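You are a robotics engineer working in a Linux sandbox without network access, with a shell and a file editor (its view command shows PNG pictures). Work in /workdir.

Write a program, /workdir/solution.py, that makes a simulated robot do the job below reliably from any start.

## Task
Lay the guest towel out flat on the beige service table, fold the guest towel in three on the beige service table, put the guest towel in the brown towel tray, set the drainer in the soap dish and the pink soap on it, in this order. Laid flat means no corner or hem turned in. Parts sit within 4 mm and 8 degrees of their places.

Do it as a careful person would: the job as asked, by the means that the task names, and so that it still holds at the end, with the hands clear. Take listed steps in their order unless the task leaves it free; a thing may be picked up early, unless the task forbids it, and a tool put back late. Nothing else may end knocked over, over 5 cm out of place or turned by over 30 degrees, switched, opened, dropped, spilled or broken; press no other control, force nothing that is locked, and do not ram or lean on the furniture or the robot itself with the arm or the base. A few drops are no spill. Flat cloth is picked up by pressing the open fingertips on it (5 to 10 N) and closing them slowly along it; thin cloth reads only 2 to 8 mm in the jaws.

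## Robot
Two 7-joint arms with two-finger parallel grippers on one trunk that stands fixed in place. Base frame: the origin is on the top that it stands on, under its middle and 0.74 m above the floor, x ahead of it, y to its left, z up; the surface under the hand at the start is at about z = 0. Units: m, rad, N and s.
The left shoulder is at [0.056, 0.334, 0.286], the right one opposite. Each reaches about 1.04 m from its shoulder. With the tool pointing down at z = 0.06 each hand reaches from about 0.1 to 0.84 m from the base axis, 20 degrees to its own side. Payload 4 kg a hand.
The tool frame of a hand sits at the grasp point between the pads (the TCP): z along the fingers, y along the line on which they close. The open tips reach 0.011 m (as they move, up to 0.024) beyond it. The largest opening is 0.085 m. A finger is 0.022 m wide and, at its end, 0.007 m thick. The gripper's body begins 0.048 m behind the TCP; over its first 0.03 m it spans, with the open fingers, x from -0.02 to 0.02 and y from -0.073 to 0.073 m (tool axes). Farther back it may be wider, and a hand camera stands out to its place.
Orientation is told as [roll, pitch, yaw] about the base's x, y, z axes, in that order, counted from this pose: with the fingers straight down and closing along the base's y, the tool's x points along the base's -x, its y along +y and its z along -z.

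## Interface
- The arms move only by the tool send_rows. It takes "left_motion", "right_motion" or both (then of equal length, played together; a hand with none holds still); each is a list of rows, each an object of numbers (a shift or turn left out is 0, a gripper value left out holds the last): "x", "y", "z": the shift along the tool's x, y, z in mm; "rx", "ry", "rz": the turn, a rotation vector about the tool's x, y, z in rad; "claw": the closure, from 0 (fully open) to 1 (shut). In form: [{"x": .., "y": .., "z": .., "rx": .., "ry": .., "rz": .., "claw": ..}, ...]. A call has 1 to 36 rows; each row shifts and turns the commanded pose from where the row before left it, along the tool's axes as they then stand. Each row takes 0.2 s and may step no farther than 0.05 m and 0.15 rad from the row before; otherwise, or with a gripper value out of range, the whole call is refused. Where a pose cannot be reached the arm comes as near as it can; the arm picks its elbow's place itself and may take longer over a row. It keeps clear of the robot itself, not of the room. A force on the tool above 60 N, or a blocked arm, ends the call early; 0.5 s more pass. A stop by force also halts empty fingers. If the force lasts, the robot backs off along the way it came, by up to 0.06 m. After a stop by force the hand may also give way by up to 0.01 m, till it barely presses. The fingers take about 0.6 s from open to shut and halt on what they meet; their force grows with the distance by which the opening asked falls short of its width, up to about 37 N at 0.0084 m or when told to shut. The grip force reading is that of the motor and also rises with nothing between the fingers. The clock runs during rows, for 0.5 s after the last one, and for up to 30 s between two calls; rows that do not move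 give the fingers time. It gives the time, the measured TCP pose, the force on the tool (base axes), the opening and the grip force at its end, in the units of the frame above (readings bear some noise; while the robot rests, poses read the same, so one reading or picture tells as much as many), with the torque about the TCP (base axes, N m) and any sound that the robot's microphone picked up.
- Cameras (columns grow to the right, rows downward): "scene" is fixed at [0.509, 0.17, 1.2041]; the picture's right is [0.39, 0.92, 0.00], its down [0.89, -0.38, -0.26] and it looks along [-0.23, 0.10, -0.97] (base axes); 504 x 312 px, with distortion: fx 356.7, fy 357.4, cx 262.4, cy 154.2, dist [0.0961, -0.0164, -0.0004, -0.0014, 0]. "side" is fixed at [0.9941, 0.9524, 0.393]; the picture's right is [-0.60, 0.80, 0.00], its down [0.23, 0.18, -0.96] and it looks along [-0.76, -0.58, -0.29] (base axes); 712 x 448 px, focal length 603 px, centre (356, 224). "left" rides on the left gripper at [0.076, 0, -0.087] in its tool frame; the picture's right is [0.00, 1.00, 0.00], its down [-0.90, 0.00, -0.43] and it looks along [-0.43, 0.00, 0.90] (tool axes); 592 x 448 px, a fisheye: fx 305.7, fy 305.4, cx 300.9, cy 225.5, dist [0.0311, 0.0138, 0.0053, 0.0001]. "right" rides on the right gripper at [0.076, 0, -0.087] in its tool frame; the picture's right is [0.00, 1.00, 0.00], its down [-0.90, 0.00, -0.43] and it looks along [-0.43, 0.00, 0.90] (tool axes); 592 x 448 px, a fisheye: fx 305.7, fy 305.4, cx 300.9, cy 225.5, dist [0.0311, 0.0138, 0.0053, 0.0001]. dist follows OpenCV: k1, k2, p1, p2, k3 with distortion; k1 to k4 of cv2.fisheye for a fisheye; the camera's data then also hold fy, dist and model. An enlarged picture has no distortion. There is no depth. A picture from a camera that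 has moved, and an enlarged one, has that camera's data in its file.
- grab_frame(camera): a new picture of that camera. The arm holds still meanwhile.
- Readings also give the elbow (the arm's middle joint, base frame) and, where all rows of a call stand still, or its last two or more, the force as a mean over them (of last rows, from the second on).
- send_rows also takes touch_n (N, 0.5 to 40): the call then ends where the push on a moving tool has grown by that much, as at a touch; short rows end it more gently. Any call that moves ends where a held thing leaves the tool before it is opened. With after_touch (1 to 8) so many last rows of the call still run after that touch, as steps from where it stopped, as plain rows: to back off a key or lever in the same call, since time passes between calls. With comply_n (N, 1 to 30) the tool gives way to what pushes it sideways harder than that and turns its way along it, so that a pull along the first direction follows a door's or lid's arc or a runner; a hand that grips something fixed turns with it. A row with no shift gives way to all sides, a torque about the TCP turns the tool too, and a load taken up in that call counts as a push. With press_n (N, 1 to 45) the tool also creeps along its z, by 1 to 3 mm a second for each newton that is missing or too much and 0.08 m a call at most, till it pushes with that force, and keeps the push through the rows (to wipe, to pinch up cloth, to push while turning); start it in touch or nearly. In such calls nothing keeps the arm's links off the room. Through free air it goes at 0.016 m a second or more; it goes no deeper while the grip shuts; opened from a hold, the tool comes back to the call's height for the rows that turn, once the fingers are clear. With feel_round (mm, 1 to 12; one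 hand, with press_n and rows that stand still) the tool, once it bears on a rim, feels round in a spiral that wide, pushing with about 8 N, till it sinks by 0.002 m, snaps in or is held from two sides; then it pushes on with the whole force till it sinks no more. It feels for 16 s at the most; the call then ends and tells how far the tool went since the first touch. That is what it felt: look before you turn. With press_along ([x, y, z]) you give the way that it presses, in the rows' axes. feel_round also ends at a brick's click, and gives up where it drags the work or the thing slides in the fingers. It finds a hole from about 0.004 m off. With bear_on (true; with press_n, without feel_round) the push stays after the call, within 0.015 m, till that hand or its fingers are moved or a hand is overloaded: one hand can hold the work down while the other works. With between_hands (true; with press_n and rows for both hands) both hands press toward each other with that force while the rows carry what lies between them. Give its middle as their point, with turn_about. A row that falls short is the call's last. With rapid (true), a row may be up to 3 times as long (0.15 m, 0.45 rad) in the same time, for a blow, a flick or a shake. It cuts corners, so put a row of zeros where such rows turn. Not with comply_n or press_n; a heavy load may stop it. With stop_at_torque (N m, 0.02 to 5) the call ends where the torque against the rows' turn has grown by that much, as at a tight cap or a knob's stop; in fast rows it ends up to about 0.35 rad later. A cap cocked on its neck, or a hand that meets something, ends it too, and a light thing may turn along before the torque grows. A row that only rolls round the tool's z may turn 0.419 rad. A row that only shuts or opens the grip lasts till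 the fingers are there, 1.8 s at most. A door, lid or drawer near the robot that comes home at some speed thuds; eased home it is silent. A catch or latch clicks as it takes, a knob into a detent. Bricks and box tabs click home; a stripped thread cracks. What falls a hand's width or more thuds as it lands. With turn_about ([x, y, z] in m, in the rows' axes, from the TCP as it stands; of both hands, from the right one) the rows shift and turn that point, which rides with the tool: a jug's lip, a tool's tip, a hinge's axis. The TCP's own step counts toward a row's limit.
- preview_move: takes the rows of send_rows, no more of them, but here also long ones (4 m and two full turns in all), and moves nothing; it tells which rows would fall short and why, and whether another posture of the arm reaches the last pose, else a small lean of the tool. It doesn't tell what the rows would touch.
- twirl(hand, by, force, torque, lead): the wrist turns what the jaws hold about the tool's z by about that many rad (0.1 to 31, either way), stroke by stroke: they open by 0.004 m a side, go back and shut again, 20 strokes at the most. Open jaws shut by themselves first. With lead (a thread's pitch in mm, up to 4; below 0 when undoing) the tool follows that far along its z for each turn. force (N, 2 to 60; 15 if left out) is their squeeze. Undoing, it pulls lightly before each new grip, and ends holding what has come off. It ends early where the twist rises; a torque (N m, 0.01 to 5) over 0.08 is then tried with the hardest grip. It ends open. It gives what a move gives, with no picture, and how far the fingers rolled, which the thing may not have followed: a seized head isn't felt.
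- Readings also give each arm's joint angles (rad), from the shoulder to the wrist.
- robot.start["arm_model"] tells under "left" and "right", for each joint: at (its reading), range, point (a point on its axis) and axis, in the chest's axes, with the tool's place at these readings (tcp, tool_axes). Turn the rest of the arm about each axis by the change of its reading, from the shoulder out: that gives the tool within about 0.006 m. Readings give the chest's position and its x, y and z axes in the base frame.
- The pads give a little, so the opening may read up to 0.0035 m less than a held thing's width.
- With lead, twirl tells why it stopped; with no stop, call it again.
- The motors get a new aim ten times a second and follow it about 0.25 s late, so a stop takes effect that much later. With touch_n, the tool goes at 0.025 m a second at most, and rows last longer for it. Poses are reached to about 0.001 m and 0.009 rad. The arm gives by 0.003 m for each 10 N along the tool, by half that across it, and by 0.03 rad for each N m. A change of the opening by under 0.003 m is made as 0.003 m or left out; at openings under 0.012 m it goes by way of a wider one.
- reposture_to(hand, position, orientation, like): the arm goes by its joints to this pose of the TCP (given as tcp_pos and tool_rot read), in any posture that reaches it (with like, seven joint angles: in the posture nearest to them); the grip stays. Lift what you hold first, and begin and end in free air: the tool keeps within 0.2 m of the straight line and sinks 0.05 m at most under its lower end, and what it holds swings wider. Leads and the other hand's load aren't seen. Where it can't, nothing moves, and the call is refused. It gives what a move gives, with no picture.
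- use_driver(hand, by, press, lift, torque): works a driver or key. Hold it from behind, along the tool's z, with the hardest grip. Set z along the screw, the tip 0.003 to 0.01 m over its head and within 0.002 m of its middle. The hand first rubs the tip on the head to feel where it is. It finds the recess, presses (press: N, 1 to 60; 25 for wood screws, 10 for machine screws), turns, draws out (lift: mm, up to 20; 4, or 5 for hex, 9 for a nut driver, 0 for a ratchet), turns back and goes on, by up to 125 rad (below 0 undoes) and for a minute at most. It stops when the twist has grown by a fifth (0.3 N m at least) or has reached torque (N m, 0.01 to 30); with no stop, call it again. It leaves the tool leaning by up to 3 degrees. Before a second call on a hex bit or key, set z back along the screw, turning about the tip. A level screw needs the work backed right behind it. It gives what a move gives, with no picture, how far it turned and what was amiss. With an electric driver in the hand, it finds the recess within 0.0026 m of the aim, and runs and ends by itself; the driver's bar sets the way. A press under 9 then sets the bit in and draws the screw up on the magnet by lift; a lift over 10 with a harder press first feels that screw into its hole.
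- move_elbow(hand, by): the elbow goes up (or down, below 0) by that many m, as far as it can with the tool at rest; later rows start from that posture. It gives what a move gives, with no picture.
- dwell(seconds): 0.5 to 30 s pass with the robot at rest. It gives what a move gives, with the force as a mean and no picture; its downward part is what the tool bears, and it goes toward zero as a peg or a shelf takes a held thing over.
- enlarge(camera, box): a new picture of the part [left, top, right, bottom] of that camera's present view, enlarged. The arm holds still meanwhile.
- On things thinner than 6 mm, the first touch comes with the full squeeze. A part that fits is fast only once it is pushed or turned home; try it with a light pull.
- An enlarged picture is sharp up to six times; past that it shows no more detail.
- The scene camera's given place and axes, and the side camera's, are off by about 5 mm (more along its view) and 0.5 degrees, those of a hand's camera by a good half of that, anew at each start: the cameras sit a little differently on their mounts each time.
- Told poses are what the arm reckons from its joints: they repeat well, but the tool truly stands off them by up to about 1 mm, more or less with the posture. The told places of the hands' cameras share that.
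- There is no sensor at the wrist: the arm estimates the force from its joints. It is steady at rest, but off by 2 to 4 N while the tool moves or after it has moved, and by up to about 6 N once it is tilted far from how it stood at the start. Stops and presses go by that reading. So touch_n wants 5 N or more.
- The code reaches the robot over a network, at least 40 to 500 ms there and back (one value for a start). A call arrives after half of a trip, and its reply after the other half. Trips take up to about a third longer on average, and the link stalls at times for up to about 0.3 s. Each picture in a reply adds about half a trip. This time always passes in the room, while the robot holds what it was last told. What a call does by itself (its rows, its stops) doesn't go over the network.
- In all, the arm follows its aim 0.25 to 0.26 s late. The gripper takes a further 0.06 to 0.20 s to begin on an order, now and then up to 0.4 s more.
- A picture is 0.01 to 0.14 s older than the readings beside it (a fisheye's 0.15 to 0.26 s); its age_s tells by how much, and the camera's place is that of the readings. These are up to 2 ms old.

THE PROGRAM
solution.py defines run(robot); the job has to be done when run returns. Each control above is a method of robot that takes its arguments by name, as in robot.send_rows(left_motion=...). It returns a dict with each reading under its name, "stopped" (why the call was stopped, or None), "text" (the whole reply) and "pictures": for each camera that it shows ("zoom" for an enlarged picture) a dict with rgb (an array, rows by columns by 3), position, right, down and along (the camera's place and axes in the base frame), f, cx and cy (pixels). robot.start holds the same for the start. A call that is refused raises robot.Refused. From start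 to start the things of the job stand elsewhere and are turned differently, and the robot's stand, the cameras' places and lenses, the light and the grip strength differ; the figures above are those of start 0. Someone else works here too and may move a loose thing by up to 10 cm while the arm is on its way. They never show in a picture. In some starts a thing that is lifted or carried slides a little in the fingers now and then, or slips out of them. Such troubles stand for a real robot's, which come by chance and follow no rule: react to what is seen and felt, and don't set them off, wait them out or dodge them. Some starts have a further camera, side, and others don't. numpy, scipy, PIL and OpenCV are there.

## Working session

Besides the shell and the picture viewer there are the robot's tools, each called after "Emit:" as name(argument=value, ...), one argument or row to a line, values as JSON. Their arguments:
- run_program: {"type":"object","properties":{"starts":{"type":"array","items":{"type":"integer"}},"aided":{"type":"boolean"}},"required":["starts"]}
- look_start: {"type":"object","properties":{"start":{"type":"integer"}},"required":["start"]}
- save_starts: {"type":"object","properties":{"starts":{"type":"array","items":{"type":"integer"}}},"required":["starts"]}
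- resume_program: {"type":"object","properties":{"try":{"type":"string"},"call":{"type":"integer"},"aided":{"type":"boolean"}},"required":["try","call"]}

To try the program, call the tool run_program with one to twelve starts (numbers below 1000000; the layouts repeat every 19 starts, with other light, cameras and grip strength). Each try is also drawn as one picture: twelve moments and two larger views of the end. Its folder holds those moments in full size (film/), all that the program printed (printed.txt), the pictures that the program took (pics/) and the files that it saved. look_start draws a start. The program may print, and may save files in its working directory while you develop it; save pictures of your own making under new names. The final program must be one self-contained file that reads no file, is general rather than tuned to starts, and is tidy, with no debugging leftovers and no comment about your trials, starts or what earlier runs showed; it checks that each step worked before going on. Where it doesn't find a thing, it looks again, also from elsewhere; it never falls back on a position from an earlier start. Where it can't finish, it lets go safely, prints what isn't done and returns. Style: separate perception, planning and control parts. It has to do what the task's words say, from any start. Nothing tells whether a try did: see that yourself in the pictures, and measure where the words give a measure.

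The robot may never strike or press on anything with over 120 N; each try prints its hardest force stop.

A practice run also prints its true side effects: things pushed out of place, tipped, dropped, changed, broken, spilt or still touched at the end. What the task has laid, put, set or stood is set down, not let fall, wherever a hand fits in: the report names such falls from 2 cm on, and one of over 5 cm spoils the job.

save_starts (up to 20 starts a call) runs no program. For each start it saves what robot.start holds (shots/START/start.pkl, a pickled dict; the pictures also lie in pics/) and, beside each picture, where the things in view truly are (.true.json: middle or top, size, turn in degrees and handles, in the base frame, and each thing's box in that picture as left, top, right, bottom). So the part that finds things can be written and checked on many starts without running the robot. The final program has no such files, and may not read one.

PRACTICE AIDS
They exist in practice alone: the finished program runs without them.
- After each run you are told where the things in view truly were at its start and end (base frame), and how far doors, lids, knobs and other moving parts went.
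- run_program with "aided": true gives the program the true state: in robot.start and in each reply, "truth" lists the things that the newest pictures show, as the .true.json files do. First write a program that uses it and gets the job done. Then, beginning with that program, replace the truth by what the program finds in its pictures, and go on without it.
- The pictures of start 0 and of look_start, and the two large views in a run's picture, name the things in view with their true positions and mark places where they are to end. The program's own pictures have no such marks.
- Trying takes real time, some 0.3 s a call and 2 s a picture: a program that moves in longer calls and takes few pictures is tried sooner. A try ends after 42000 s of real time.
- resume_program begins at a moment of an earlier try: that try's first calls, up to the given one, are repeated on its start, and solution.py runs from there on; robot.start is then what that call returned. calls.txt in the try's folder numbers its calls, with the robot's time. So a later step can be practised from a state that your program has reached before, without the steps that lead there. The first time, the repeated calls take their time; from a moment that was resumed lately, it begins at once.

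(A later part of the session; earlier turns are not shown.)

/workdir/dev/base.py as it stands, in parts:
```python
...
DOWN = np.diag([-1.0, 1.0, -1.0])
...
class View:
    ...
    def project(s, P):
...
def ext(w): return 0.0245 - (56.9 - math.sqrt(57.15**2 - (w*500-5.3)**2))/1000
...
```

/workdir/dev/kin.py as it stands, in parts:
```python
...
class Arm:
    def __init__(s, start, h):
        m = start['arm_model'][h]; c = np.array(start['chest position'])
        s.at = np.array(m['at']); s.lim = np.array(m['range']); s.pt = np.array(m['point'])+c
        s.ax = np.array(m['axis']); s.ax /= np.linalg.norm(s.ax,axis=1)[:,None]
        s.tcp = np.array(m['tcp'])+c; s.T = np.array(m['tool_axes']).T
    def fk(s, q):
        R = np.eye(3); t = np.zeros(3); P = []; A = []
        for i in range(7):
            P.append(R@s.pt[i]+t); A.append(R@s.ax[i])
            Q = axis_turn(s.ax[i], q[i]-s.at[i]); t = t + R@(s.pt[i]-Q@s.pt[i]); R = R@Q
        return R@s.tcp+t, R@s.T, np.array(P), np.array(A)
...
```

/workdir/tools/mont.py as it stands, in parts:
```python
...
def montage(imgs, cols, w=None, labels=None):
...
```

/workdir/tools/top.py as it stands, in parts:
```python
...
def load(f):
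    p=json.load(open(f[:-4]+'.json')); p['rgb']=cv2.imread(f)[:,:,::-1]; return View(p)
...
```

Emit:
run_program(
  starts=[1,3,7,16],
  aided=true,
)

```text
start 1: the program crashed; ended at 36 s after 7 calls; force stops 0; side effects: none; picture: runs/009_start1/film.png
truly, at the start (base frame, m): guest towel middle [0.288, 0.183, 0.024], its own corners [[0.411, 0.2, 0.007], [0.35, 0.286, 0.007], [0.164, 0.192, 0.024], [0.203, 0.074, 0.048]], 27% lying open; beige service table top [0.33, -0.15, 0.0], turned 90.0 degrees; towel tray top [0.489, -0.467, 0.004], turned 72.0 degrees; soap drainer middle [0.58, 0.214, 0.014], turned 180.0 degrees; guest soap middle [0.58, 0.294, 0.015], turned 180.0 degrees; laundry tub middle [0.287, 0.185, 0.033], turned 117.0 degrees; soap dish middle [0.58, 0.12, 0.012], turned 180.0 degrees; soap tray middle [0.58, 0.2, 0.006], turned 90.0 degrees
truly, at the end (base frame, m): guest towel middle [0.449, 0.019, 0.023], its own corners [[0.364, -0.007, 0.009], [0.47, 0.074, 0.002], [0.348, 0.011, 0.014], [0.433, -0.132, 0.004]], 25% lying open; beige service table top [0.33, -0.15, 0.0], turned 90.0 degrees; towel tray top [0.489, -0.467, 0.004], turned 72.0 degrees; soap drainer middle [0.58, 0.214, 0.014], turned 180.0 degrees; guest soap middle [0.58, 0.294, 0.015], turned 180.0 degrees; brown towel tray middle [0.489, -0.467, 0.011], turned 72.0 degrees
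 right [0.4501, -0.3501, 0.3304] [0.004, 0.002, -2.344] F [-0.7, -3.1, -0.1] open 0.0853 g 0.0 q [0.01, 0.192, 0.08, 1.569, -0.016, 1.379, 0.869]
[6] pinch t=30.5 stop=None wall=111
    left [0.1998, 0.1593, 0.0455] [-0.007, -0.001, -2.67] F [-0.5, 0.3, 0.4] open 0.0019 g 43.2 q [0.033, 1.094, -1.466, 2.536, 1.356, 1.126, -2.964]
    right [0.4501, -0.3501, 0.3304] [0.004, 0.002, -2.344] F [-0.7, -3.1, 0.0] open 0.0853 g 0.1 q [0.01, 0.192, 0.08, 1.569, -0.016, 1.379, 0.869]
[7] SHORT t=35.8 stop=stopped in row 21 (left hand): the held thing left the tool; the commanded pose is now the measured one wall=144
    left [0.4775, -0.0242, 0.5524] [0.181, 0.508, 2.978] F [-0.6, -0.2, 1.0] open 0.0 g 35.5 q [-1.815, -0.384, -1.99, 0.887, -0.463, 1.525, -0.201]
    right [0.45, -0.35, 0.3305] [0.004, 0.002, -2.344] F [-0.7, -2.4, 0.2] open 0.0853 g 0.1 q [0.01, 0.19, 0.08, 1.569, -0.014, 1.377, 0.869]
t: 35.8
left_tcp_pos: [0.4775, -0.0242, 0.5524]
left_tool_rot: [0.181, 0.508, 2.978]
left_wrist_force: [-0.6, -0.2, 1.0]
left_wrist_torque: [-0.04, -0.21, -0.08]
left_opening: 0.0
left_grasp_force: 35.5
left_joint angles: [-1.815, -0.384, -1.99, 0.887, -0.463, 1.525, -0.201]
left_elbow: [0.0861, 0.1681, 0.674]
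right_tcp_pos: [0.45, -0.35, 0.3305]
right_tool_rot: [0.004, 0.002, -2.344]
right_wrist_force: [-0.7, -2.4, 0.2]
right_wrist_torque: [0.32, 0.12, 0.07]
right_opening: 0.0853
right_grasp_force: 0.1
right_joint angles: [0.01, 0.19, 0.08, 1.569, -0.014, 1.377, 0.869]
right_elbow: [0.1399, -0.3339, 0.699]
left joints allow a turn about the tool's z of: [3.491, -3.142]
chest position: [-0.0001, 0.0001, 0.2859]
chest axes: [[1.0, 0.0, 0.0], [0.0, 1.0, 0.0], [0.0, 0.0, 1.0]]
stopped in row 21 (left hand): the held thing left the tool; the commanded pose is now the measured one
Traceback (most recent call last):
  File "solution.py", line 201, in run
    g.mv(left=[g.up('left',z=0.2), P(p+[0.03,0],0.57,yaw,0,(0.4,0)), P((0.58,-0.1),0.55,PI-0.5,0,(0.5,-0.4))]); g.show('high'); towel(g)
    ~~~~^^^^^^^^^^^^^^^^^^^^^^^^^^^^^^^^^^^^^^^^^^^^^^^^^^^^^^^^^^^^^^^^^^^^^^^^^^^^^^^^^^^^^^^^^^^^^^^^^^^^^^
  File "solution.py", line 146, in mv
    s.show('SHORT'); print(rep['text']); raise Short()
                                         ^^^^^^^^^^^^^
<run_path>.Short

start 3: the program crashed; ended at 19 s after 3 calls; force stops 0; side effects: none; picture: runs/009_start3/film.png
truly, at the start (base frame, m): guest towel middle [0.264, 0.175, 0.024], its own corners [[0.352, 0.087, 0.007], [0.383, 0.188, 0.007], [0.196, 0.279, 0.024], [0.125, 0.176, 0.048]], 27% lying open; beige service table top [0.33, -0.15, 0.0], turned 90.0 degrees; towel tray top [0.495, -0.434, 0.004], turned 105.0 degrees; soap drainer middle [0.58, 0.214, 0.014], turned 180.0 degrees; guest soap middle [0.58, 0.294, 0.015], turned 180.0 degrees; laundry tub middle [0.264, 0.177, 0.033], turned 64.0 degrees; soap dish middle [0.58, 0.12, 0.012], turned 180.0 degrees; soap tray middle [0.58, 0.2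, 0.006], turned 90.0 degrees
truly, at the end (base frame, m): guest towel middle [0.264, 0.175, 0.024], its own corners [[0.352, 0.087, 0.007], [0.383, 0.188, 0.007], [0.196, 0.279, 0.024], [0.125, 0.176, 0.048]], 27% lying open; beige service table top [0.33, -0.15, 0.0], turned 90.0 degrees; towel tray top [0.495, -0.434, 0.004], turned 105.0 degrees; soap drainer middle [0.58, 0.214, 0.014], turned 180.0 degrees; guest soap middle [0.58, 0.294, 0.015], turned 180.0 degrees; laundry tub middle [0.264, 0.177, 0.033], turned 64.0 degrees; brown towel tray middle [0.495, -0.434, 0.011], turned 105.0 degrees; soap tray middle [0.58, 0.2, 0.006], turned 90.0 degrees; soap dish middle [0.58, 0.12, 0.012], turned 180.0 degrees
[3] SHORT t=19.1 stop=None wall=43
    left [0.1923, 0.234, 0.1489] [-0.004, 0.0, 2.69] F [1.8, 0.0, -0.4] open 0.0451 g 0.0 q [-0.168, -0.077, -0.723, 2.531, -0.077, 0.67, -0.04]
    right [0.4505, -0.3496, 0.3301] [0.002, -0.002, -2.342] F [-0.7, -0.4, -0.8] open 0.0852 g 0.1 q [-0.016, 0.195, 0.047, 1.564, -0.007, 1.382, 0.86]
t: 19.1
left_tcp_pos: [0.1923, 0.234, 0.1489]
left_tool_rot: [-0.004, 0.0, 2.69]
left_wrist_force: [1.8, 0.0, -0.4]
left_wrist_torque: [-0.14, 0.15, 0.13]
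left_opening: 0.0451
left_grasp_force: 0.0
left_joint angles: [-0.168, -0.077, -0.723, 2.531, -0.077, 0.67, -0.04]
left_elbow: [0.0229, 0.3309, 0.705]
left hand out of reach, approached as far as the arm can: row 8 (row 8: joint 4 at its end (1 is at the shoulder); short by 0.041 m and 0.0 rad)
right_tcp_pos: [0.4505, -0.3496, 0.3301]
right_tool_rot: [0.002, -0.002, -2.342]
right_wrist_force: [-0.7, -0.4, -0.8]
right_wrist_torque: [0.03, -0.12, -0.03]
right_opening: 0.0852
right_grasp_force: 0.1
right_joint angles: [-0.016, 0.195, 0.047, 1.564, -0.007, 1.382, 0.86]
right_elbow: [0.1419, -0.3369, 0.699]
left joints allow a turn about the tool's z of: [3.142, -4.887]
right joints allow a turn about the tool's z of: [4.014, -2.269]
chest position: [0.0001, -0.0, 0.2856]
chest axes: [[1.0, 0.0, 0.0], [0.0, 1.0, 0.0], [0.0, 0.0, 1.0]]
Traceback (most recent call last):
  File "solution.py", line 199, in run
    g.mv(left=[P(p,0.15,yaw,0.045), P(p,0.065,yaw,0.045)], right=P((0.45,-0.35),0.33,PI+0.8)); g.look('left')
    ~~~~^^^^^^^^^^^^^^^^^^^^^^^^^^^^^^^^^^^^^^^^^^^^^^^^^^^^^^^^^^^^^^^^^^^^^^^^^^^^^^^^^^^^^
  File "solution.py", line 146, in mv
    s.show('SHORT'); print(rep['text']); raise Short()
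                                         ^^^^^^^^^^^^^
<run_path>.Short

start 7: the program crashed; ended at 19 s after 3 calls; force stops 0; side effects: none; picture: runs/009_start7/film.png
truly, at the start (base frame, m): guest towel middle [0.306, 0.186, 0.024], its own corners [[0.411, 0.119, 0.007], [0.42, 0.224, 0.007], [0.218, 0.273, 0.024], [0.17, 0.158, 0.048]], 27% lying open; beige service table top [0.33, -0.15, 0.0], turned 90.0 degrees; towel tray top [0.466, -0.427, 0.004], turned 104.0 degrees; soap drainer middle [0.58, 0.214, 0.014], turned 180.0 degrees; guest soap middle [0.58, 0.294, 0.015], turned 180.0 degrees; laundry tub middle [0.306, 0.188, 0.033], turned 76.0 degrees; soap tray middle [0.58, 0.2, 0.006], turned 90.0 degrees; soap dish middle [0.58, 0.12, 0.012], turned 180.0 degrees; brown towel tray middle [0.466, -0.427, 0.011], turned 104.0 degrees
truly, at the end (base frame, m): guest towel middle [0.306, 0.186, 0.024], its own corners [[0.411, 0.119, 0.007], [0.42, 0.224, 0.007], [0.218, 0.273, 0.024], [0.17, 0.158, 0.048]], 27% lying open; beige service table top [0.33, -0.15, 0.0], turned 90.0 degrees; towel tray top [0.466, -0.427, 0.004], turned 104.0 degrees; soap drainer middle [0.58, 0.214, 0.014], turned 180.0 degrees; guest soap middle [0.58, 0.294, 0.015], turned 180.0 degrees; laundry tub middle [0.306, 0.188, 0.033], turned 76.0 degrees; brown towel tray middle [0.466, -0.427, 0.011], turned 104.0 degrees; soap tray middle [0.58, 0.2, 0.006], turned 90.0 degrees; soap dish middle [0.58, 0.12, 0.012], turned 180.0 degrees
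[3] SHORT t=19.0 stop=None wall=42
    left [0.2239, 0.2288, 0.1156] [-0.003, 0.002, 2.898] F [1.5, -1.1, 0.7] open 0.0455 g 0.1 q [-0.138, 0.18, -0.771, 2.529, 0.272, 0.499, -0.623]
    right [0.4494, -0.3496, 0.33] [-0.002, 0.0, -2.342] F [0.0, 0.3, 0.2] open 0.0851 g 0.0 q [-0.019, 0.195, 0.044, 1.564, -0.01, 1.384, 0.864]
t: 19.0
left_tcp_pos: [0.2239, 0.2288, 0.1156]
left_tool_rot: [-0.003, 0.002, 2.898]
left_wrist_force: [1.5, -1.1, 0.7]
left_wrist_torque: [0.36, 0.11, -0.17]
left_opening: 0.0455
left_grasp_force: 0.1
left_joint angles: [-0.138, 0.18, -0.771, 2.529, 0.272, 0.499, -0.623]
left_elbow: [0.1291, 0.3472, 0.701]
left hand out of reach, approached as far as the arm can: row 8 (row 8: joint 4 at its end (1 is at the shoulder); short by 0.008 m and 0.0 rad)
right_tcp_pos: [0.4494, -0.3496, 0.33]
right_tool_rot: [-0.002, 0.0, -2.342]
right_wrist_force: [0.0, 0.3, 0.2]
right_wrist_torque: [-0.05, -0.15, 0.0]
right_opening: 0.0851
right_grasp_force: 0.0
right_joint angles: [-0.019, 0.195, 0.044, 1.564, -0.01, 1.384, 0.864]
right_elbow: [0.1421, -0.337, 0.699]
left joints allow a turn about the tool's z of: [5.411, -2.618]
right joints allow a turn about the tool's z of: [4.014, -2.269]
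chest position: [0.0001, -0.0001, 0.2858]
chest axes: [[1.0, 0.0, 0.0], [0.0, 1.0, 0.0], [0.0, 0.0, 1.0]]
Traceback (most recent call last):
  File "solution.py", line 199, in run
    g.mv(left=[P(p,0.15,yaw,0.045), P(p,0.065,yaw,0.045)], right=P((0.45,-0.35),0.33,PI+0.8)); g.look('left')
    ~~~~^^^^^^^^^^^^^^^^^^^^^^^^^^^^^^^^^^^^^^^^^^^^^^^^^^^^^^^^^^^^^^^^^^^^^^^^^^^^^^^^^^^^^
  File "solution.py", line 146, in mv
    s.show('SHORT'); print(rep['text']); raise Short()
                                         ^^^^^^^^^^^^^
<run_path>.Short

start 16: the program crashed; ended at 19 s after 3 calls; force stops 0; side effects: none; picture: runs/009_start16/film.png
truly, at the start (base frame, m): guest towel middle [0.296, 0.195, 0.024], its own corners [[0.419, 0.189, 0.007], [0.376, 0.284, 0.007], [0.176, 0.228, 0.024], [0.192, 0.104, 0.048]], 26% lying open; beige service table top [0.33, -0.15, 0.0], turned 90.0 degrees; towel tray top [0.501, -0.512, 0.004], turned 103.0 degrees; soap drainer middle [0.58, 0.214, 0.014], turned 180.0 degrees; guest soap middle [0.58, 0.294, 0.015], turned 180.0 degrees; soap tray middle [0.58, 0.2, 0.006], turned 90.0 degrees; laundry tub middle [0.294, 0.197, 0.033], turned 106.0 degrees; soap dish middle [0.58, 0.12, 0.012], turned 180.0 degrees
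truly, at the end (base frame, m): guest towel middle [0.296, 0.195, 0.024], its own corners [[0.419, 0.189, 0.007], [0.376, 0.284, 0.007], [0.176, 0.228, 0.024], [0.192, 0.104, 0.048]], 26% lying open; beige service table top [0.33, -0.15, 0.0], turned 90.0 degrees; towel tray top [0.501, -0.512, 0.004], turned 103.0 degrees; soap drainer middle [0.58, 0.214, 0.014], turned 180.0 degrees; guest soap middle [0.58, 0.294, 0.015], turned 180.0 degrees; laundry tub middle [0.294, 0.197, 0.033], turned 106.0 degrees; brown towel tray middle [0.501, -0.512, 0.011], turned 103.0 degrees; soap tray middle [0.58, 0.2, 0.006], turned 90.0 degrees; soap dish middle [0.58, 0.12, 0.012], turned 180.0 degrees
[3] SHORT t=18.9 stop=None wall=42
    left [0.202, 0.1912, 0.1053] [-0.002, 0.0, -2.862] F [0.2, -2.0, 0.8] open 0.0448 g 0.0 q [0.033, 0.272, -0.869, 2.527, 0.459, 0.482, -1.578]
    right [0.4501, -0.3494, 0.33] [0.0, 0.004, -2.342] F [0.7, 0.5, 2.0] open 0.0851 g 0.0 q [-0.014, 0.194, 0.052, 1.567, -0.012, 1.381, 0.866]
t: 18.9
left_tcp_pos: [0.202, 0.1912, 0.1053]
left_tool_rot: [-0.002, 0.0, -2.862]
left_wrist_force: [0.2, -2.0, 0.8]
left_wrist_torque: [0.32, 0.09, -0.15]
left_opening: 0.0448
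left_grasp_force: 0.0
left_joint angles: [0.033, 0.272, -0.869, 2.527, 0.459, 0.482, -1.578]
left_elbow: [0.168, 0.334, 0.6921]
left hand out of reach, approached as far as the arm can: row 9 (row 9: joint 4 at its end (1 is at the shoulder); short by 0.04 m and 0.0 rad)
right_tcp_pos: [0.4501, -0.3494, 0.33]
right_tool_rot: [0.0, 0.004, -2.342]
right_wrist_force: [0.7, 0.5, 2.0]
right_wrist_torque: [-0.13, 0.03, -0.05]
right_opening: 0.0851
right_grasp_force: 0.0
right_joint angles: [-0.014, 0.194, 0.052, 1.567, -0.012, 1.381, 0.866]
right_elbow: [0.1409, -0.3358, 0.6989]
left joints allow a turn about the tool's z of: [6.109, -1.745]
right joints allow a turn about the tool's z of: [4.014, -2.269]
chest position: [0.0, 0.0001, 0.2857]
chest axes: [[1.0, 0.0, 0.0], [0.0, 1.0, 0.0], [0.0, 0.0, 1.0]]
Traceback (most recent call last):
  File "solution.py", line 199, in run
    g.mv(left=[P(p,0.15,yaw,0.045), P(p,0.065,yaw,0.045)], right=P((0.45,-0.35),0.33,PI+0.8)); g.look('left')
    ~~~~^^^^^^^^^^^^^^^^^^^^^^^^^^^^^^^^^^^^^^^^^^^^^^^^^^^^^^^^^^^^^^^^^^^^^^^^^^^^^^^^^^^^^
  File "solution.py", line 146, in mv
    s.show('SHORT'); print(rep['text']); raise Short()
                                         ^^^^^^^^^^^^^
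<run_path>.Short
```

```bash
cd /workdir; cat > /tmp/t.py <<'EOF'
import sys; sys.path.insert(0,'/workdir/tools')
from top import *
from kin import Arm
ims=[]
def spheres(A,q,w):
    x,R,P,_=A.fk(q); S=[]
    for s in (1,-1):
        S+=[((0,s*(w/2+0.004),ext(w)-0.010),0.012),((0,s*(w/2+0.008),-0.012),0.015),((0,s*(w/4+0.03),-0.04),0.022),((0,s*0.048,-0.068),0.025),((0.055,s*0.025,-0.17),0.03)]
    S+=[((0,0,-0.085),0.042),((0,0,-0.13),0.045),((0.07,0,-0.1),0.032),((0,0,-0.18),0.048),((0,0,-0.24),0.055),((0,0,-0.31),0.06)]
    S=[(x+R@np.array(p),r) for p,r in S]
    S+=[(P[5]+(P[3]-P[5])*f,0.055) for f in (0.25,0.5,0.75)]+[(P[3]+(P[1]-P[3])*f,0.065) for f in (0,0.2,0.4,0.6,0.8,1)]
    return S
for i,cam in ((6,'scene'),(14,'scene'),(7,'scene'),(8,'side'),(6,'side'),(11,'side')):
    s=pickle.load(open(f'shots/{i}/start.pkl','rb')); v=View(s['pictures'][cam]); k=1.5 if cam=='scene' else 1.06
    im=cv2.resize(v.rgb[:,:,::-1],None,fx=k,fy=k)
    for z in np.arange(0,1.0,0.1): cv2.circle(im,tuple((v.project([0,0,z])*k).astype(int)),3,(0,0,255),-1)
    for h in ('left','right'):
        for p,r in spheres(Arm(s,h),s[h+'_joint angles'],0.085):
            cv2.circle(im,tuple((v.project(p)*k).astype(int)),int(k*r*v.fx/((p-v.pos)@v.R[2])),(0,255,0),1)
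    ims.append(im)
cv2.imwrite('view/m.jpg',montage(ims,2))
EOF
python3 /tmp/t.py
```

```text
(no output)
```

View /workdir/view/m.jpg

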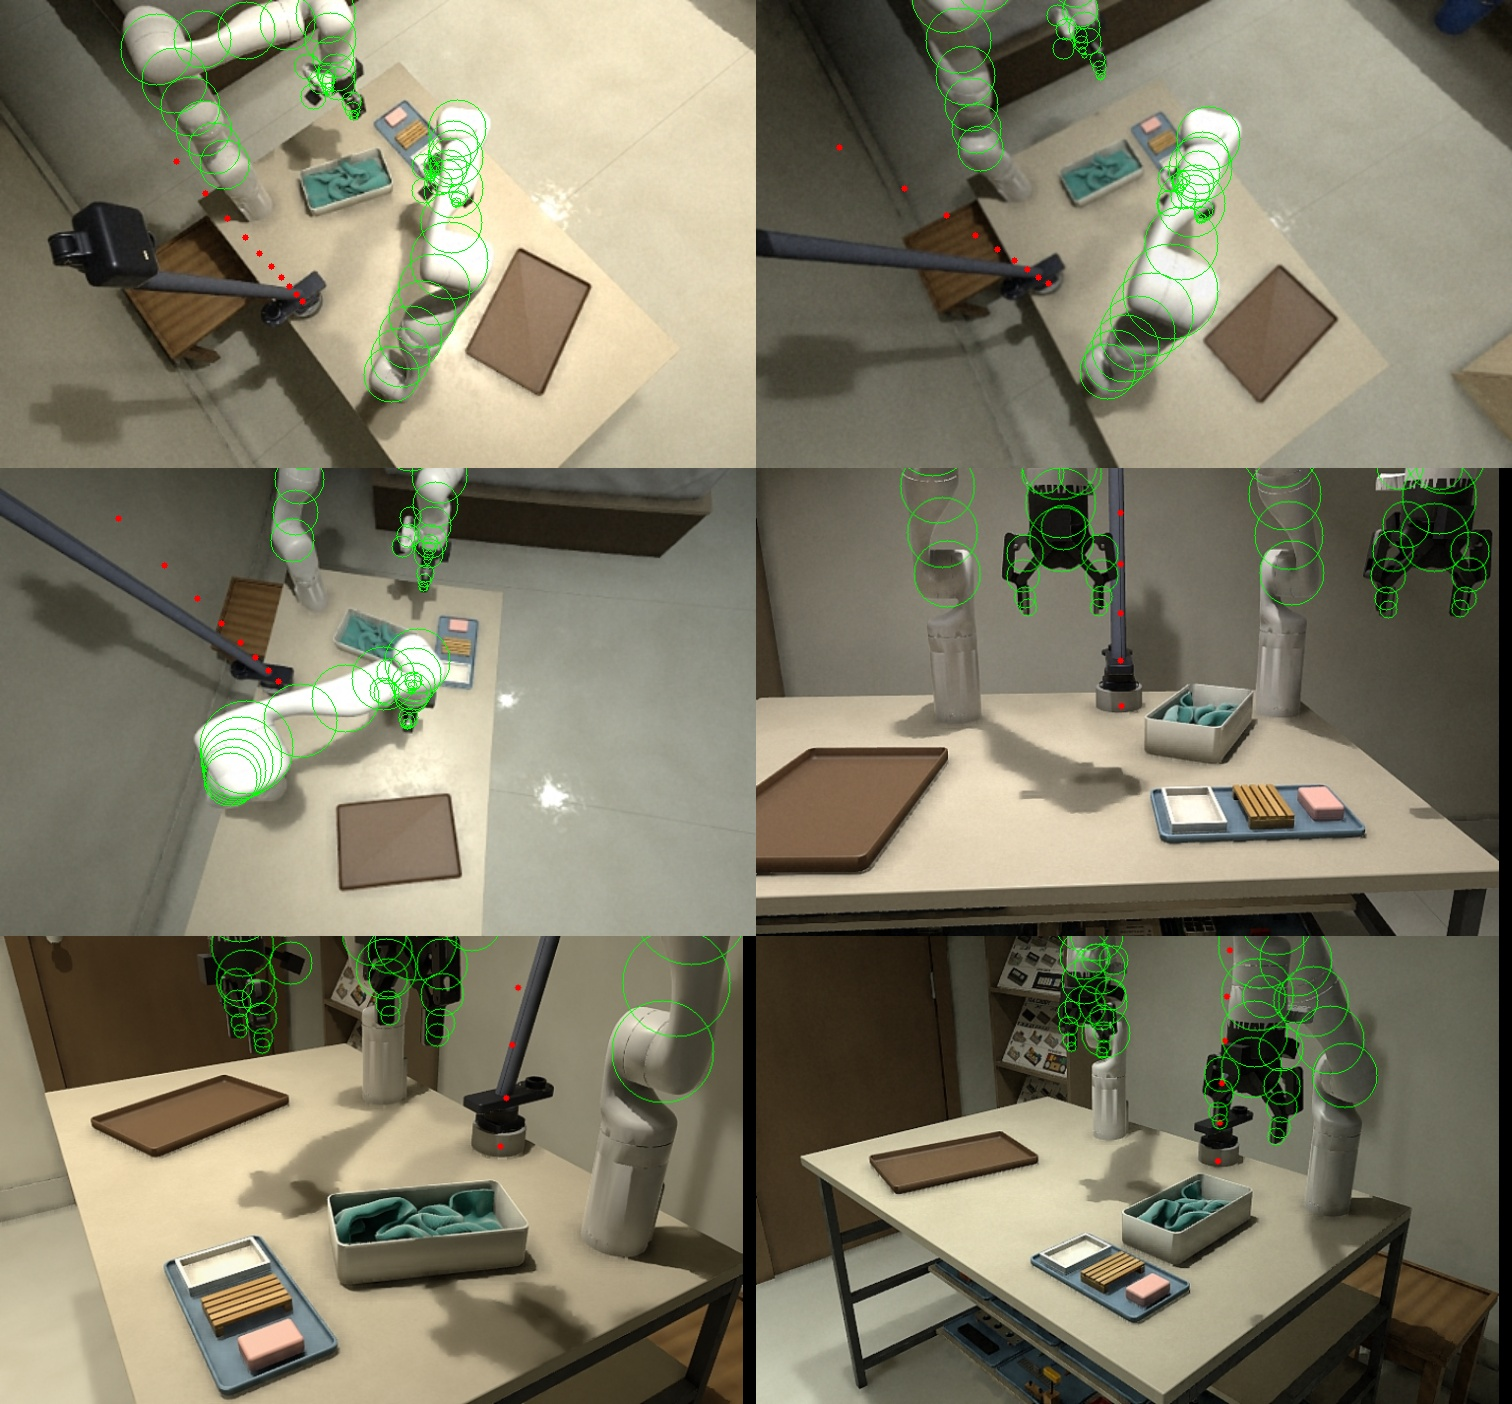

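```bash
cd /workdir; cat > /tmp/t.py <<'EOF'
import sys; sys.path.insert(0,'/workdir/tools')
from top import *
ims=[]
for i,h,cam in ((6,'right','side'),(17,'right','side'),(14,'right','side'),(4,'left','side'),(10,'right','scene'),(13,'right','scene')):
    s=pickle.load(open(f'shots/{i}/start.pkl','rb')); v=View(s['pictures'][cam]); k=4
    im=cv2.resize((255*(v.rgb[:,:,::-1]/255.)**0.55).astype(np.uint8),None,fx=k,fy=k,interpolation=cv2.INTER_CUBIC); x=np.array(s[h+'_tcp_pos'])
    im=cv2.copyMakeBorder(im,400,400,400,400,0)
    for a in (-0.1,-0.05,0,0.05,0.1):
        for z in (0,-0.05,-0.1,-0.15): cv2.circle(im,tuple((v.project(x+DOWN@[a,0,z])*k+400).astype(int)),3,(0,0,255) if a>0 else (0,255,0),-1)
    c=(v.project(x+[0,0,0.07])*k+400).astype(int); ims.append(im[c[1]-230:c[1]+230,c[0]-260:c[0]+260])
cv2.imwrite('view/m.jpg',montage(ims,3))
EOF
python3 /tmp/t.py
```

```text
(no output)
```

View /workdir/view/m.jpg

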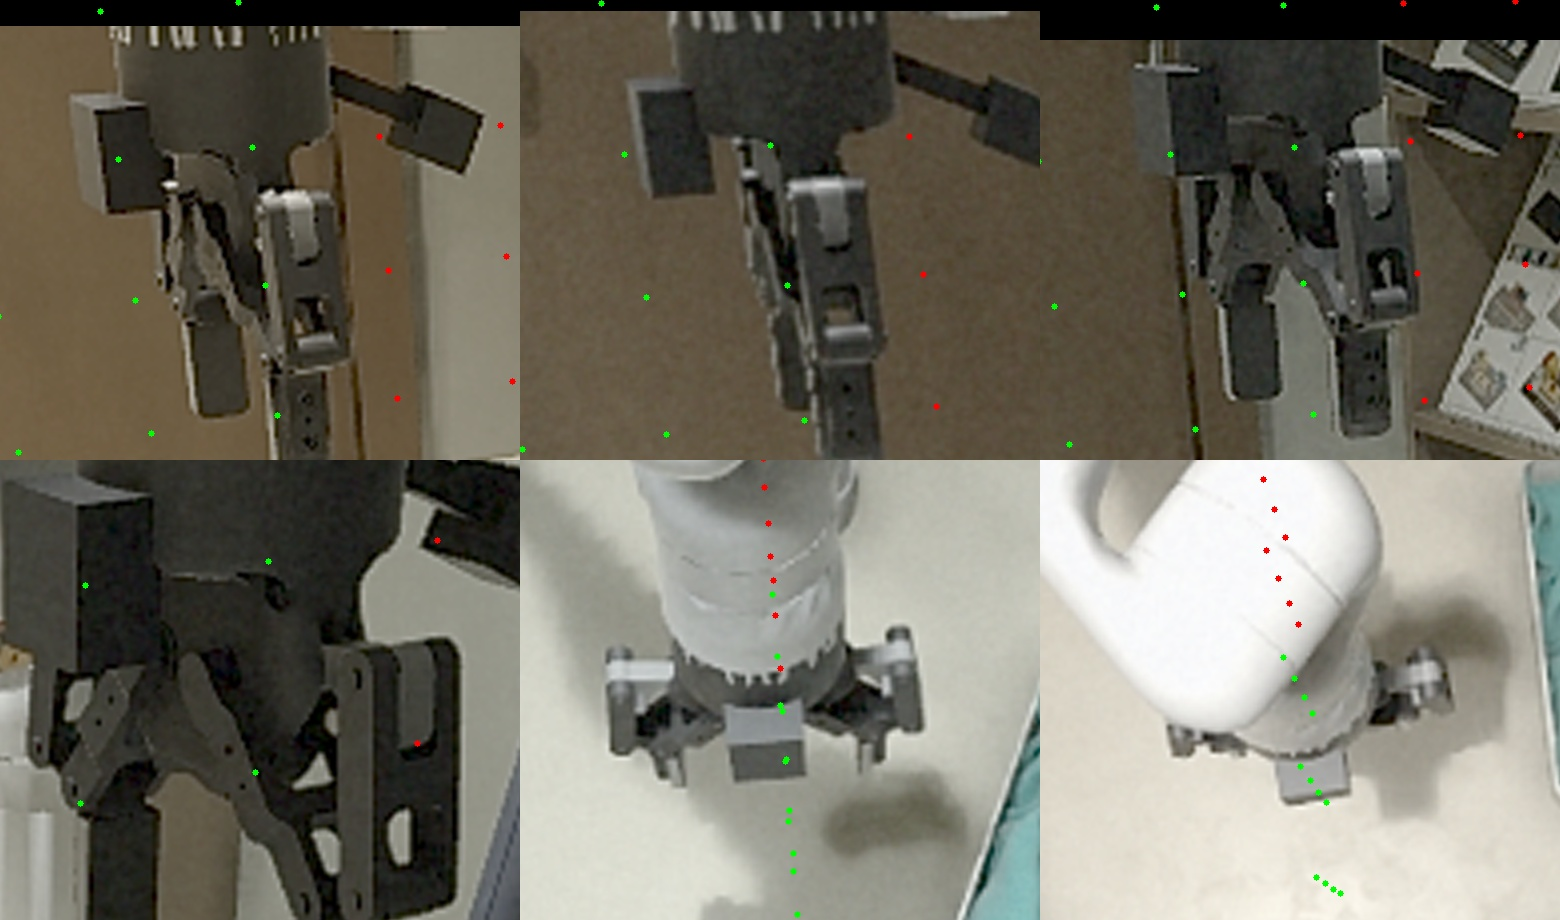

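```bash
cd /workdir; mkdir -p src; cat > src/00_head.py <<'EOF'
"""Lay out, fold and stow the guest towel, then stack the drainer and the soap in the dish.

Parts: geometry, perception (pictures to places), planning (places to hand paths),
control (hand paths to robot calls) and the job, which runs and checks the steps.
Units are m, rad and N, in the base frame.
"""
import itertools
import math
from dataclasses import dataclass, replace

import cv2
import numpy as np
from scipy import ndimage, optimize
from scipy.spatial import ConvexHull
from scipy.spatial.transform import Rotation

HANDS = ("left", "right")
BASES = {"left": np.array([0.06, 0.33]), "right": np.array([0.06, -0.33])}
OPEN = 0.085

# Length, width and height of the things.
TOWEL_LENGTH, TOWEL_WIDTH = 0.40, 0.30
SIZES = {
    "tub": (0.26, 0.135, 0.065),
    "towel tray": (0.35, 0.23, 0.022),
    "soap tray": (0.26, 0.14, 0.012),
    "dish": (0.11, 0.07, 0.016),
    "drainer": (0.097, 0.057, 0.02),
    "soap": (0.066, 0.042, 0.022),
}
TRAY_FLOOR = 0.004


class Setback(Exception):
    """A step did not go as planned; the job looks again and tries anew."""


# ======================================================================================
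# Geometry
# ======================================================================================

# A hand's pose is a vector: place, yaw, lean and the gap between the pads. The lean is the
# level direction towards which the fingers point, scaled by their angle from straight down.
XY, Z, YAW, LEAN, GAP = slice(0, 2), 2, 3, slice(4, 6), 6
FINGERS_DOWN = np.diag([-1.0, 1.0, -1.0])


def heading(angle):
    return np.stack([np.cos(angle), np.sin(angle)], -1)


def bearing(vector):
    return np.arctan2(vector[..., 1], vector[..., 0])


def norm(vector):
    return np.linalg.norm(vector, axis=-1)


def unit(vector):
    return vector / np.maximum(norm(vector), 1e-9)[..., None]


def normal(vector):
    return np.stack([-vector[..., 1], vector[..., 0]], -1)


def cross(a, b):
    return a[..., 0] * b[..., 1] - a[..., 1] * b[..., 0]


def nearest_turn(angle, reference, period=math.pi):
    """The angle, shifted by whole periods to lie nearest to the reference."""
    return angle + period * np.round((reference - angle) / period)


def at_height(xy, z):
    xy = np.asarray(xy, float)
    return np.stack(np.broadcast_arrays(xy[..., 0], xy[..., 1], z), -1)


def turn_matrices(rotation_vectors):
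    flat = Rotation.from_rotvec(np.reshape(rotation_vectors, (-1, 3))).as_matrix()
    return flat.reshape(np.shape(rotation_vectors)[:-1] + (3, 3))


def pose(xy, z, yaw, gap, lean=(0.0, 0.0)):
    xy, lean = np.asarray(xy, float), np.asarray(lean, float)
    parts = xy[..., 0], xy[..., 1], z, yaw, lean[..., 0], lean[..., 1], gap
    return np.stack(np.broadcast_arrays(*parts), -1).astype(float)


def altered(poses, shift=(0.0, 0.0), rise=0.0, turn=0.0, z=None, gap=None):
    """A copy of the poses, shifted and turned, or with another height or gap."""
    return pose(poses[..., XY] + shift, poses[..., Z] + rise if z is None else z,
                poses[..., YAW] + turn, poses[..., GAP] if gap is None else gap, poses[..., LEAN])


def tool_axes(poses):
    """The tool's x, y and z axes, as columns."""
    lean = turn_matrices(at_height(-normal(poses[..., LEAN]), 0.0))
    return lean @ turn_matrices(poses[..., YAW, None] * [0, 0, 1]) @ FINGERS_DOWN


def tip_reach(gap):
    """How far the fingertips stand beyond the TCP; they swing on links as they open."""
    return np.sqrt(0.05715 ** 2 - (gap / 2 - 0.0053) ** 2) - 0.0324


@dataclass(frozen=True)
class Box:
    """An upright box; its length lies along the angle."""
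    centre: np.ndarray
    angle: float
    length: float
    width: float
    top: float = 0.0

    def world(self, local):
        along = heading(self.angle)
        return self.centre + np.asarray(local) @ np.array([along, normal(along)])

    def local(self, xy):
        along = heading(self.angle)
        return (np.asarray(xy)[..., :2] - self.centre) @ np.array([along, normal(along)]).T

    def corners(self, margin=0.0):
        half = np.array([self.length, self.width]) / 2 + margin
        return self.world(half * [(1, 1), (-1, 1), (-1, -1), (1, -1)])

    def distance(self, xy):
        """Level distance from the outline, below zero inside."""
        out = np.abs(self.local(xy)) - (self.length / 2, self.width / 2)
        return norm(np.maximum(out, 0)) + np.minimum(out.max(-1), 0)


def ring(corners, step=0.02):
    """Points all along the sides of a polygon."""
    corners = np.asarray(corners, float)
    sides = zip(corners, np.roll(corners, -1, 0))
    return np.vstack([np.linspace(a, b, max(1, math.ceil(norm(b - a) / step)), endpoint=False)
                      for a, b in sides])
EOF
cat > src/20_kinematics.py <<'EOF'


# ======================================================================================
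# Planning: the robot's body
# ======================================================================================

SHOULDER_HEIGHT, UPPER_ARM, FOREARM, WRIST_TO_TCP = 0.286, 0.421, 0.314, 0.31
CAMERA_PLACE = np.array([0.076, 0.0, -0.087])
CAMERA_AXES = np.array([[0.0, 1.0, 0.0], [-0.903, 0.0, -0.43], [-0.43, 0.0, 0.903]])

# Balls that cover a hand (tool frame): x, y, share of the gap added to y, z and radius.
FINGER_BALLS = [(0, 0.004, 0.5, 0.010, 0.012), (0, 0.008, 0.5, -0.012, 0.015),
                (0, 0.030, 0.25, -0.040, 0.022), (0, 0.048, 0, -0.068, 0.025),
                (0.055, 0.025, 0, -0.170, 0.030)]
HAND_BALLS = np.array(
    [(x, side * y, side * share, z, r) for x, y, share, z, r in FINGER_BALLS for side in (1, -1)]
    + [(0.076, 0, 0, -0.100, 0.026), (-0.045, 0, 0, -0.100, 0.028), (0, 0, 0, -0.085, 0.040),
       (0, 0, 0, -0.130, 0.045), (0, 0, 0, -0.180, 0.048), (0, 0, 0, -0.240, 0.055),
       (0, 0, 0, -0.310, 0.060)])
FINGER_COUNT, HAND_COUNT = 4, len(HAND_BALLS)
FOREARM_SHARES, UPPER_ARM_SHARES = np.array([0.25, 0.5, 0.75]), np.linspace(0, 0.8, 5)
BALL_RADII = np.r_[HAND_BALLS[:, 4], [0.055] * 3, [0.067] * 5]

# Balls that cover the arms' columns and the leaning pole between them: x, y, z and radius.
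FIXED_BALLS = np.array(
    [(*base, z, r) for base in BASES.values()
     for z, r in ((0.03, 0.052), (0.09, 0.052), (0.15, 0.052), (0.22, 0.06), (0.286, 0.067))]
    + [(0, 0, 0.03, 0.05), (0.025, 0, 0.09, 0.04), (-0.05, 0, 0.1, 0.045)]
    + [(-0.27 * rise, 0, 0.1 + rise, 0.03) for rise in np.arange(0.04, 0.9, 0.05)])


def other(hand):
    return HANDS[1 - HANDS.index(hand)]


def easy_yaw(hand, xy):
    """The yaw that centres the wrist in its range: the camera faces away from the shoulder."""
    return bearing(np.asarray(xy) - BASES[hand]) + math.pi


def least_lean(hand, xy, z, towards=None):
    """The smallest lean that lets the arm reach a place with its joints off their ends.

    The fingers lean along the line `towards`, or else along the line from the shoulder.
    """
    offset = np.asarray(xy, float) - BASES[hand]
    towards = unit(offset) if towards is None else towards + 0 * offset
    tilts = np.arange(25) // 2 * 0.1 * (-1.0) ** np.arange(25)
    level, down = np.sin(tilts)[:, None] * towards[..., None, :], np.cos(tilts)
    wrist = offset[..., None, :] - WRIST_TO_TCP * level
    out, up = norm(wrist), np.asarray(z)[..., None] + WRIST_TO_TCP * down - SHOULDER_HEIGHT
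    span = np.hypot(out, up)
    bend = (span ** 2 - UPPER_ARM ** 2 + FOREARM ** 2) / (2 * span * FOREARM)
    forearm = np.arctan2(up, out) - np.arccos(np.clip(bend, -1, 1))
    straightness = np.cos(forearm) * (unit(wrist) * level).sum(-1) - np.sin(forearm) * down
    fine = (span > 0.275) & (span < 0.70) & (out > 0.13) & (straightness > math.cos(1.8))
    return tilts[fine.argmax(-1)][..., None] * towards


def air_pose(hand, xy, z, yaw, gap):
    return pose(xy, z, yaw, gap, least_lean(hand, xy, z))


def ball_gaps(centres, radii, other_centres, other_radii):
    """Surface distances between two sets of balls, for a batch of placements."""
    squares = ((centres ** 2).sum(-1)[..., None] + (other_centres ** 2).sum(-1)[..., None, :]
               - 2 * centres @ np.swapaxes(other_centres, -1, -2))
    return np.sqrt(np.maximum(squares, 0)) - radii[:, None] - other_radii


class Arm:
    """One arm's kinematics, for a batch of postures at a time."""

    def __init__(self, start, hand):
        model, chest = start["arm_model"][hand], np.array(start["chest position"])
        self.zero, self.limits = np.array(model["at"]), np.array(model["range"])
        self.points, self.axes = np.array(model["point"]) + chest, unit(np.array(model["axis"]))
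        self.tcp, self.tool = np.array(model["tcp"]) + chest, np.array(model["tool_axes"]).T
        self.spins = np.cross(self.axes[:, None], -np.eye(3))

    def forward(self, joints):
        """The TCP, the tool's axes, and a point on and the axis of each joint."""
        angles = (joints - self.zero)[..., None, None]
        turns = np.eye(3) + np.sin(angles) * self.spins + (1 - np.cos(angles)) * (self.spins @ self.spins)
        frame, point = turns[:, 0], np.broadcast_to(self.points[0], (len(joints), 3))
        points, axes = [point], [frame @ self.axes[0]]
        for i in range(1, 7):
            point = point + frame @ (self.points[i] - self.points[i - 1])
            frame = frame @ turns[:, i]
            points.append(point)
            axes.append(frame @ self.axes[i])
        tcp = point + frame @ (self.tcp - self.points[6])
        return tcp, frame @ self.tool, np.stack(points, 1), np.stack(axes, 1)

    def follow(self, joints, poses, rounds=2):
        """Step to the poses by the least joint motion, as the robot does; also the miss."""
        goal = tool_axes(poses)
        for _ in range(rounds):
            tcp, frame, points, axes = self.forward(joints)
            twist = np.cross(frame, goal, axis=1).sum(-1) / 2
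            error = np.hstack([poses[:, :3] - tcp, 0.3 * twist])
            columns = np.concatenate([np.cross(axes, tcp[:, None] - points), 0.3 * axes], -1)
            gram = np.swapaxes(columns, 1, 2) @ columns + 2e-5 * np.eye(6)
            joints = joints + np.clip((columns @ np.linalg.solve(gram, error[..., None]))[..., 0], -0.7, 0.7)
        return joints, norm(error)

    def balls(self, joints, gaps):
        tcp, frame, points, _ = self.forward(joints)
        local = np.tile(HAND_BALLS[:, [0, 1, 3]], (len(joints), 1, 1))
        local[..., 1] += HAND_BALLS[:, 2] * np.reshape(gaps, (-1, 1))
        shoulder, elbow, wrist = points[:, 1:2], points[:, 3:4], points[:, 5:6]
        return np.hstack([tcp[:, None] + local @ np.swapaxes(frame, 1, 2),
                          wrist + FOREARM_SHARES[:, None] * (elbow - wrist),
                          elbow + UPPER_ARM_SHARES[:, None] * (shoulder - elbow)])


def stage(**paths):
    """Waypoints for one or both hands, as arrays of candidates by waypoints by pose."""
    return {hand: np.stack(np.broadcast_arrays(*[np.atleast_2d(p) for p in path]), 1)
            for hand, path in paths.items()}


def rows_between(start, end, step=0.045, turn=0.14):
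    change = end - start
    return np.maximum(norm(change[..., :3]) / step, 1.05 * norm(change[..., 3:6]) / turn)


class Rehearsal:
    """Plays candidate paths on the arm models and rates them for reach, room and time."""

    def __init__(self, arms, joints, poses, solids, count):
        self.arms, self.solids = arms, solids
        self.joints = {h: np.tile(joints[h], (count, 1)) for h in HANDS}
        self.poses = {h: np.tile(poses[h], (count, 1)) for h in HANDS}
        self.balls = {h: arms[h].balls(self.joints[h], self.poses[h][:, GAP]) for h in HANDS}
        self.alive = np.arange(count)
        self.strain, self.rows = np.zeros(count), np.zeros(count)
        self.excuse = np.minimum(self._room(HANDS)[0] - 0.003, 0)

    def _room(self, hands):
        """The least room to the things on the table, and to the table and the robot."""
        things = [np.full(len(self.alive), 1.0)]
        robot = [ball_gaps(self.balls["left"], BALL_RADII, self.balls["right"], BALL_RADII).min((1, 2))]
        for hand in hands:
            balls, radii = self.balls[hand][:, :HAND_COUNT + 3], BALL_RADII[:HAND_COUNT + 3]
            robot.append(ball_gaps(balls, radii, FIXED_BALLS[:, :3], FIXED_BALLS[:, 3]).min((1, 2)))
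            robot.append((balls[..., 2] - radii)[:, FINGER_COUNT:].min(1) + 0.01)
            if (balls[..., 2] - radii).min() < 0.1:
                for box in self.solids:
                    away = np.hypot(np.maximum(box.distance(balls), 0), np.maximum(balls[..., 2] - box.top, 0))
                    things.append((away - radii).min(1))
        return np.min(things, 0), np.min(robot, 0)

    def _step(self, poses):
        fine, strain = np.ones(len(self.alive), bool), np.zeros(len(self.alive))
        for hand, target in poses.items():
            arm = self.arms[hand]
            joints, miss = arm.follow(self.joints[hand], target)
            slack = np.minimum(joints - arm.limits[:, 0], arm.limits[:, 1] - joints).min(1)
            slack = np.minimum(slack, joints[:, 3] - 0.25)
            fine &= (miss < 0.025) & (slack > 0.03)
            strain += np.maximum(1 - slack / 0.2, 0) ** 2 + 0.15 * joints[:, 2] ** 2
            self.joints[hand], self.poses[hand] = joints, target
            self.balls[hand] = arm.balls(joints, target[:, GAP])
        things, robot = self._room(poses)
        strain += np.maximum(1 - things / 0.015, 0) ** 2 + 2 * np.maximum(1 - robot / 0.04, 0) ** 2
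        self.strain = np.maximum(self.strain, strain)
        return fine & (things > self.excuse) & (robot > 0)

    def play(self, paths):
        """Play one stage; the candidates that fail in it drop out."""
        for k in range(max(path.shape[1] for path in paths.values())):
            if not len(self.alive):
                return
            starts = dict(self.poses)
            ends = {h: path[self.alive % len(path), min(k, path.shape[1] - 1)] for h, path in paths.items()}
            rows = np.max([rows_between(starts[h], ends[h]) for h in ends], 0)
            steps, fine = max(1, math.ceil(rows.max() / 1.3)), np.ones(len(self.alive), bool)
            for i in range(1, steps + 1):
                fine &= self._step({h: starts[h] + (ends[h] - starts[h]) * i / steps for h in ends})
            self.rows += rows
            for name in ("alive", "strain", "rows", "excuse"):
                setattr(self, name, getattr(self, name)[fine])
            for state in (self.joints, self.poses, self.balls):
                state.update({h: state[h][fine] for h in HANDS})

    def costs(self):
        return self.strain + 0.01 * self.rows
EOF
cat > src/30_control.py <<'EOF'


# ======================================================================================
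# Control
# ======================================================================================

class Hands:
    """Drives the hands through poses and checks that they arrive."""

    def __init__(self, robot):
        self.robot, self.reading = robot, robot.start
        self.aim = {}
        for hand in HANDS:
            wrist = self.joints(hand)[6] * (1 if hand == "right" else -1)
            self.aim[hand] = self.measured(hand, easy_yaw(hand, self.place(hand)[XY]) + wrist)

    def place(self, hand):
        return np.array(self.reading[hand + "_tcp_pos"])

    def joints(self, hand):
        return np.array(self.reading[hand + "_joint angles"])

    def opening(self, hand):
        return self.reading[hand + "_opening"]

    def push(self, hand):
        """The upward force on the tool."""
        return self.reading[hand + "_wrist_force"][2]

    def measured(self, hand, near_yaw):
        turn = Rotation.from_euler("xyz", self.reading[hand + "_tool_rot"]).as_matrix()
        lean = unit(-turn[:2, 2]) * math.acos(min(1.0, turn[2, 2]))
        upright = turn_matrices(at_height(normal(lean), 0.0)) @ turn
        yaw = nearest_turn(bearing(upright[:2, 0]), near_yaw, 2 * math.pi)
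        gap = 0.0 if self.reading[hand + "_grasp_force"] > 15 else min(self.opening(hand), OPEN)
        return pose(self.place(hand)[XY], self.place(hand)[Z], yaw, gap, lean)

    def _call(self, name, **arguments):
        try:
            reply = getattr(self.robot, name)(**arguments)
        except self.robot.Refused as refusal:
            raise Setback(f"{name} was refused: {refusal}") from None
        if "left_tcp_pos" in reply:
            self.reading = reply
        return reply

    def _take_measured(self, hands):
        for hand in hands:
            self.aim[hand] = altered(self.measured(hand, self.aim[hand][YAW]), gap=self.aim[hand][GAP])

    def _send(self, rows, **options):
        motions = {}
        for hand, poses in rows.items():
            motions[hand + "_motion"] = []
            for end in poses:
                axes = tool_axes(self.aim[hand])
                shift = 1000 * axes.T @ (end - self.aim[hand])[:3]
                turn = Rotation.from_matrix(axes.T @ tool_axes(end)).as_rotvec()
                row = dict(zip(("x", "y", "z", "rx", "ry", "rz"), map(float, np.r_[shift, turn])))
                if abs(end[GAP] - self.aim[hand][GAP]) > 1e-6:
                    row["claw"] = float(np.clip(1 - end[GAP] / OPEN, 0, 1))
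                motions[hand + "_motion"].append(row)
                self.aim[hand] = end
        try:
            return self._call("send_rows", **motions, **options)
        except Setback:
            self._take_measured(rows)
            raise

    def _rows(self, paths, step):
        paths = {hand: np.atleast_2d(path) for hand, path in paths.items()}
        rows, starts = {hand: [] for hand in paths}, self.aim
        for k in range(max(map(len, paths.values()))):
            ends = {hand: path[min(k, len(path) - 1)] for hand, path in paths.items()}
            count = max(1, math.ceil(max(rows_between(starts[h], ends[h], step) for h in ends) - 1e-6))
            for hand in ends:
                rows[hand] += list(np.linspace(starts[hand], ends[hand], count + 1)[1:])
            starts = ends
        return rows

    def move(self, paths, step=0.045):
        """Pass through each hand's waypoints, both hands in step."""
        rows = self._rows(paths, step)
        for first in range(0, max(map(len, rows.values())), 36):
            reply = self._send({hand: poses[first:first + 36] for hand, poses in rows.items()})
            short = any(norm(self.aim[h][:3] - self.place(h)) > 0.015 for h in rows)
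            if reply["stopped"] or short or "out of reach" in reply["text"]:
                for hand in HANDS:
                    self.aim[hand] = self.measured(hand, self.aim[hand][YAW])
                raise Setback(reply["stopped"] or "a hand fell short")

    def touch_down(self, floors, force=6.0):
        """Lower the hands towards the given heights; tell whether a touch ended it."""
        paths = {hand: altered(self.aim[hand], z=z) for hand, z in floors.items()}
        reply = self._send({h: poses[:36] for h, poses in self._rows(paths, 0.005).items()}, touch_n=force)
        if reply["stopped"]:
            for hand in floors:
                self.aim[hand] = altered(self.aim[hand], z=self.place(hand)[Z])
        return bool(reply["stopped"])

    def press(self, paths, force=6.0):
        """Play the waypoints while the fingertips keep pressing down."""
        reply = self._send(self._rows(paths, 0.045), press_n=force, press_along=[0, 0, 1])
        self._take_measured(paths)
        if reply["stopped"]:
            raise Setback(reply["stopped"])

    def set_gap(self, gaps):
        self.move({hand: altered(self.aim[hand], gap=gap) for hand, gap in gaps.items()})

    def reposture(self, hand, target, joints):
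        angles = Rotation.from_matrix(tool_axes(target) @ FINGERS_DOWN).as_euler("xyz")
        reply = self._call("reposture_to", hand=hand, position=target[:3].tolist(),
                           orientation=angles.tolist(), like=list(map(float, joints)))
        self.aim[hand] = altered(target, gap=self.aim[hand][GAP])
        if reply["stopped"] or norm(target[:3] - self.place(hand)) > 0.015:
            self._take_measured([hand])
            raise Setback(reply["stopped"] or "the arm did not reach its posture")

    def picture(self, camera):
        return self._call("grab_frame", camera=camera)["pictures"][camera]

    def enlargement(self, camera, box):
        return self._call("enlarge", camera=camera, box=[int(v) for v in box])["pictures"]["zoom"]
EOF
```

```text
(no output)
```

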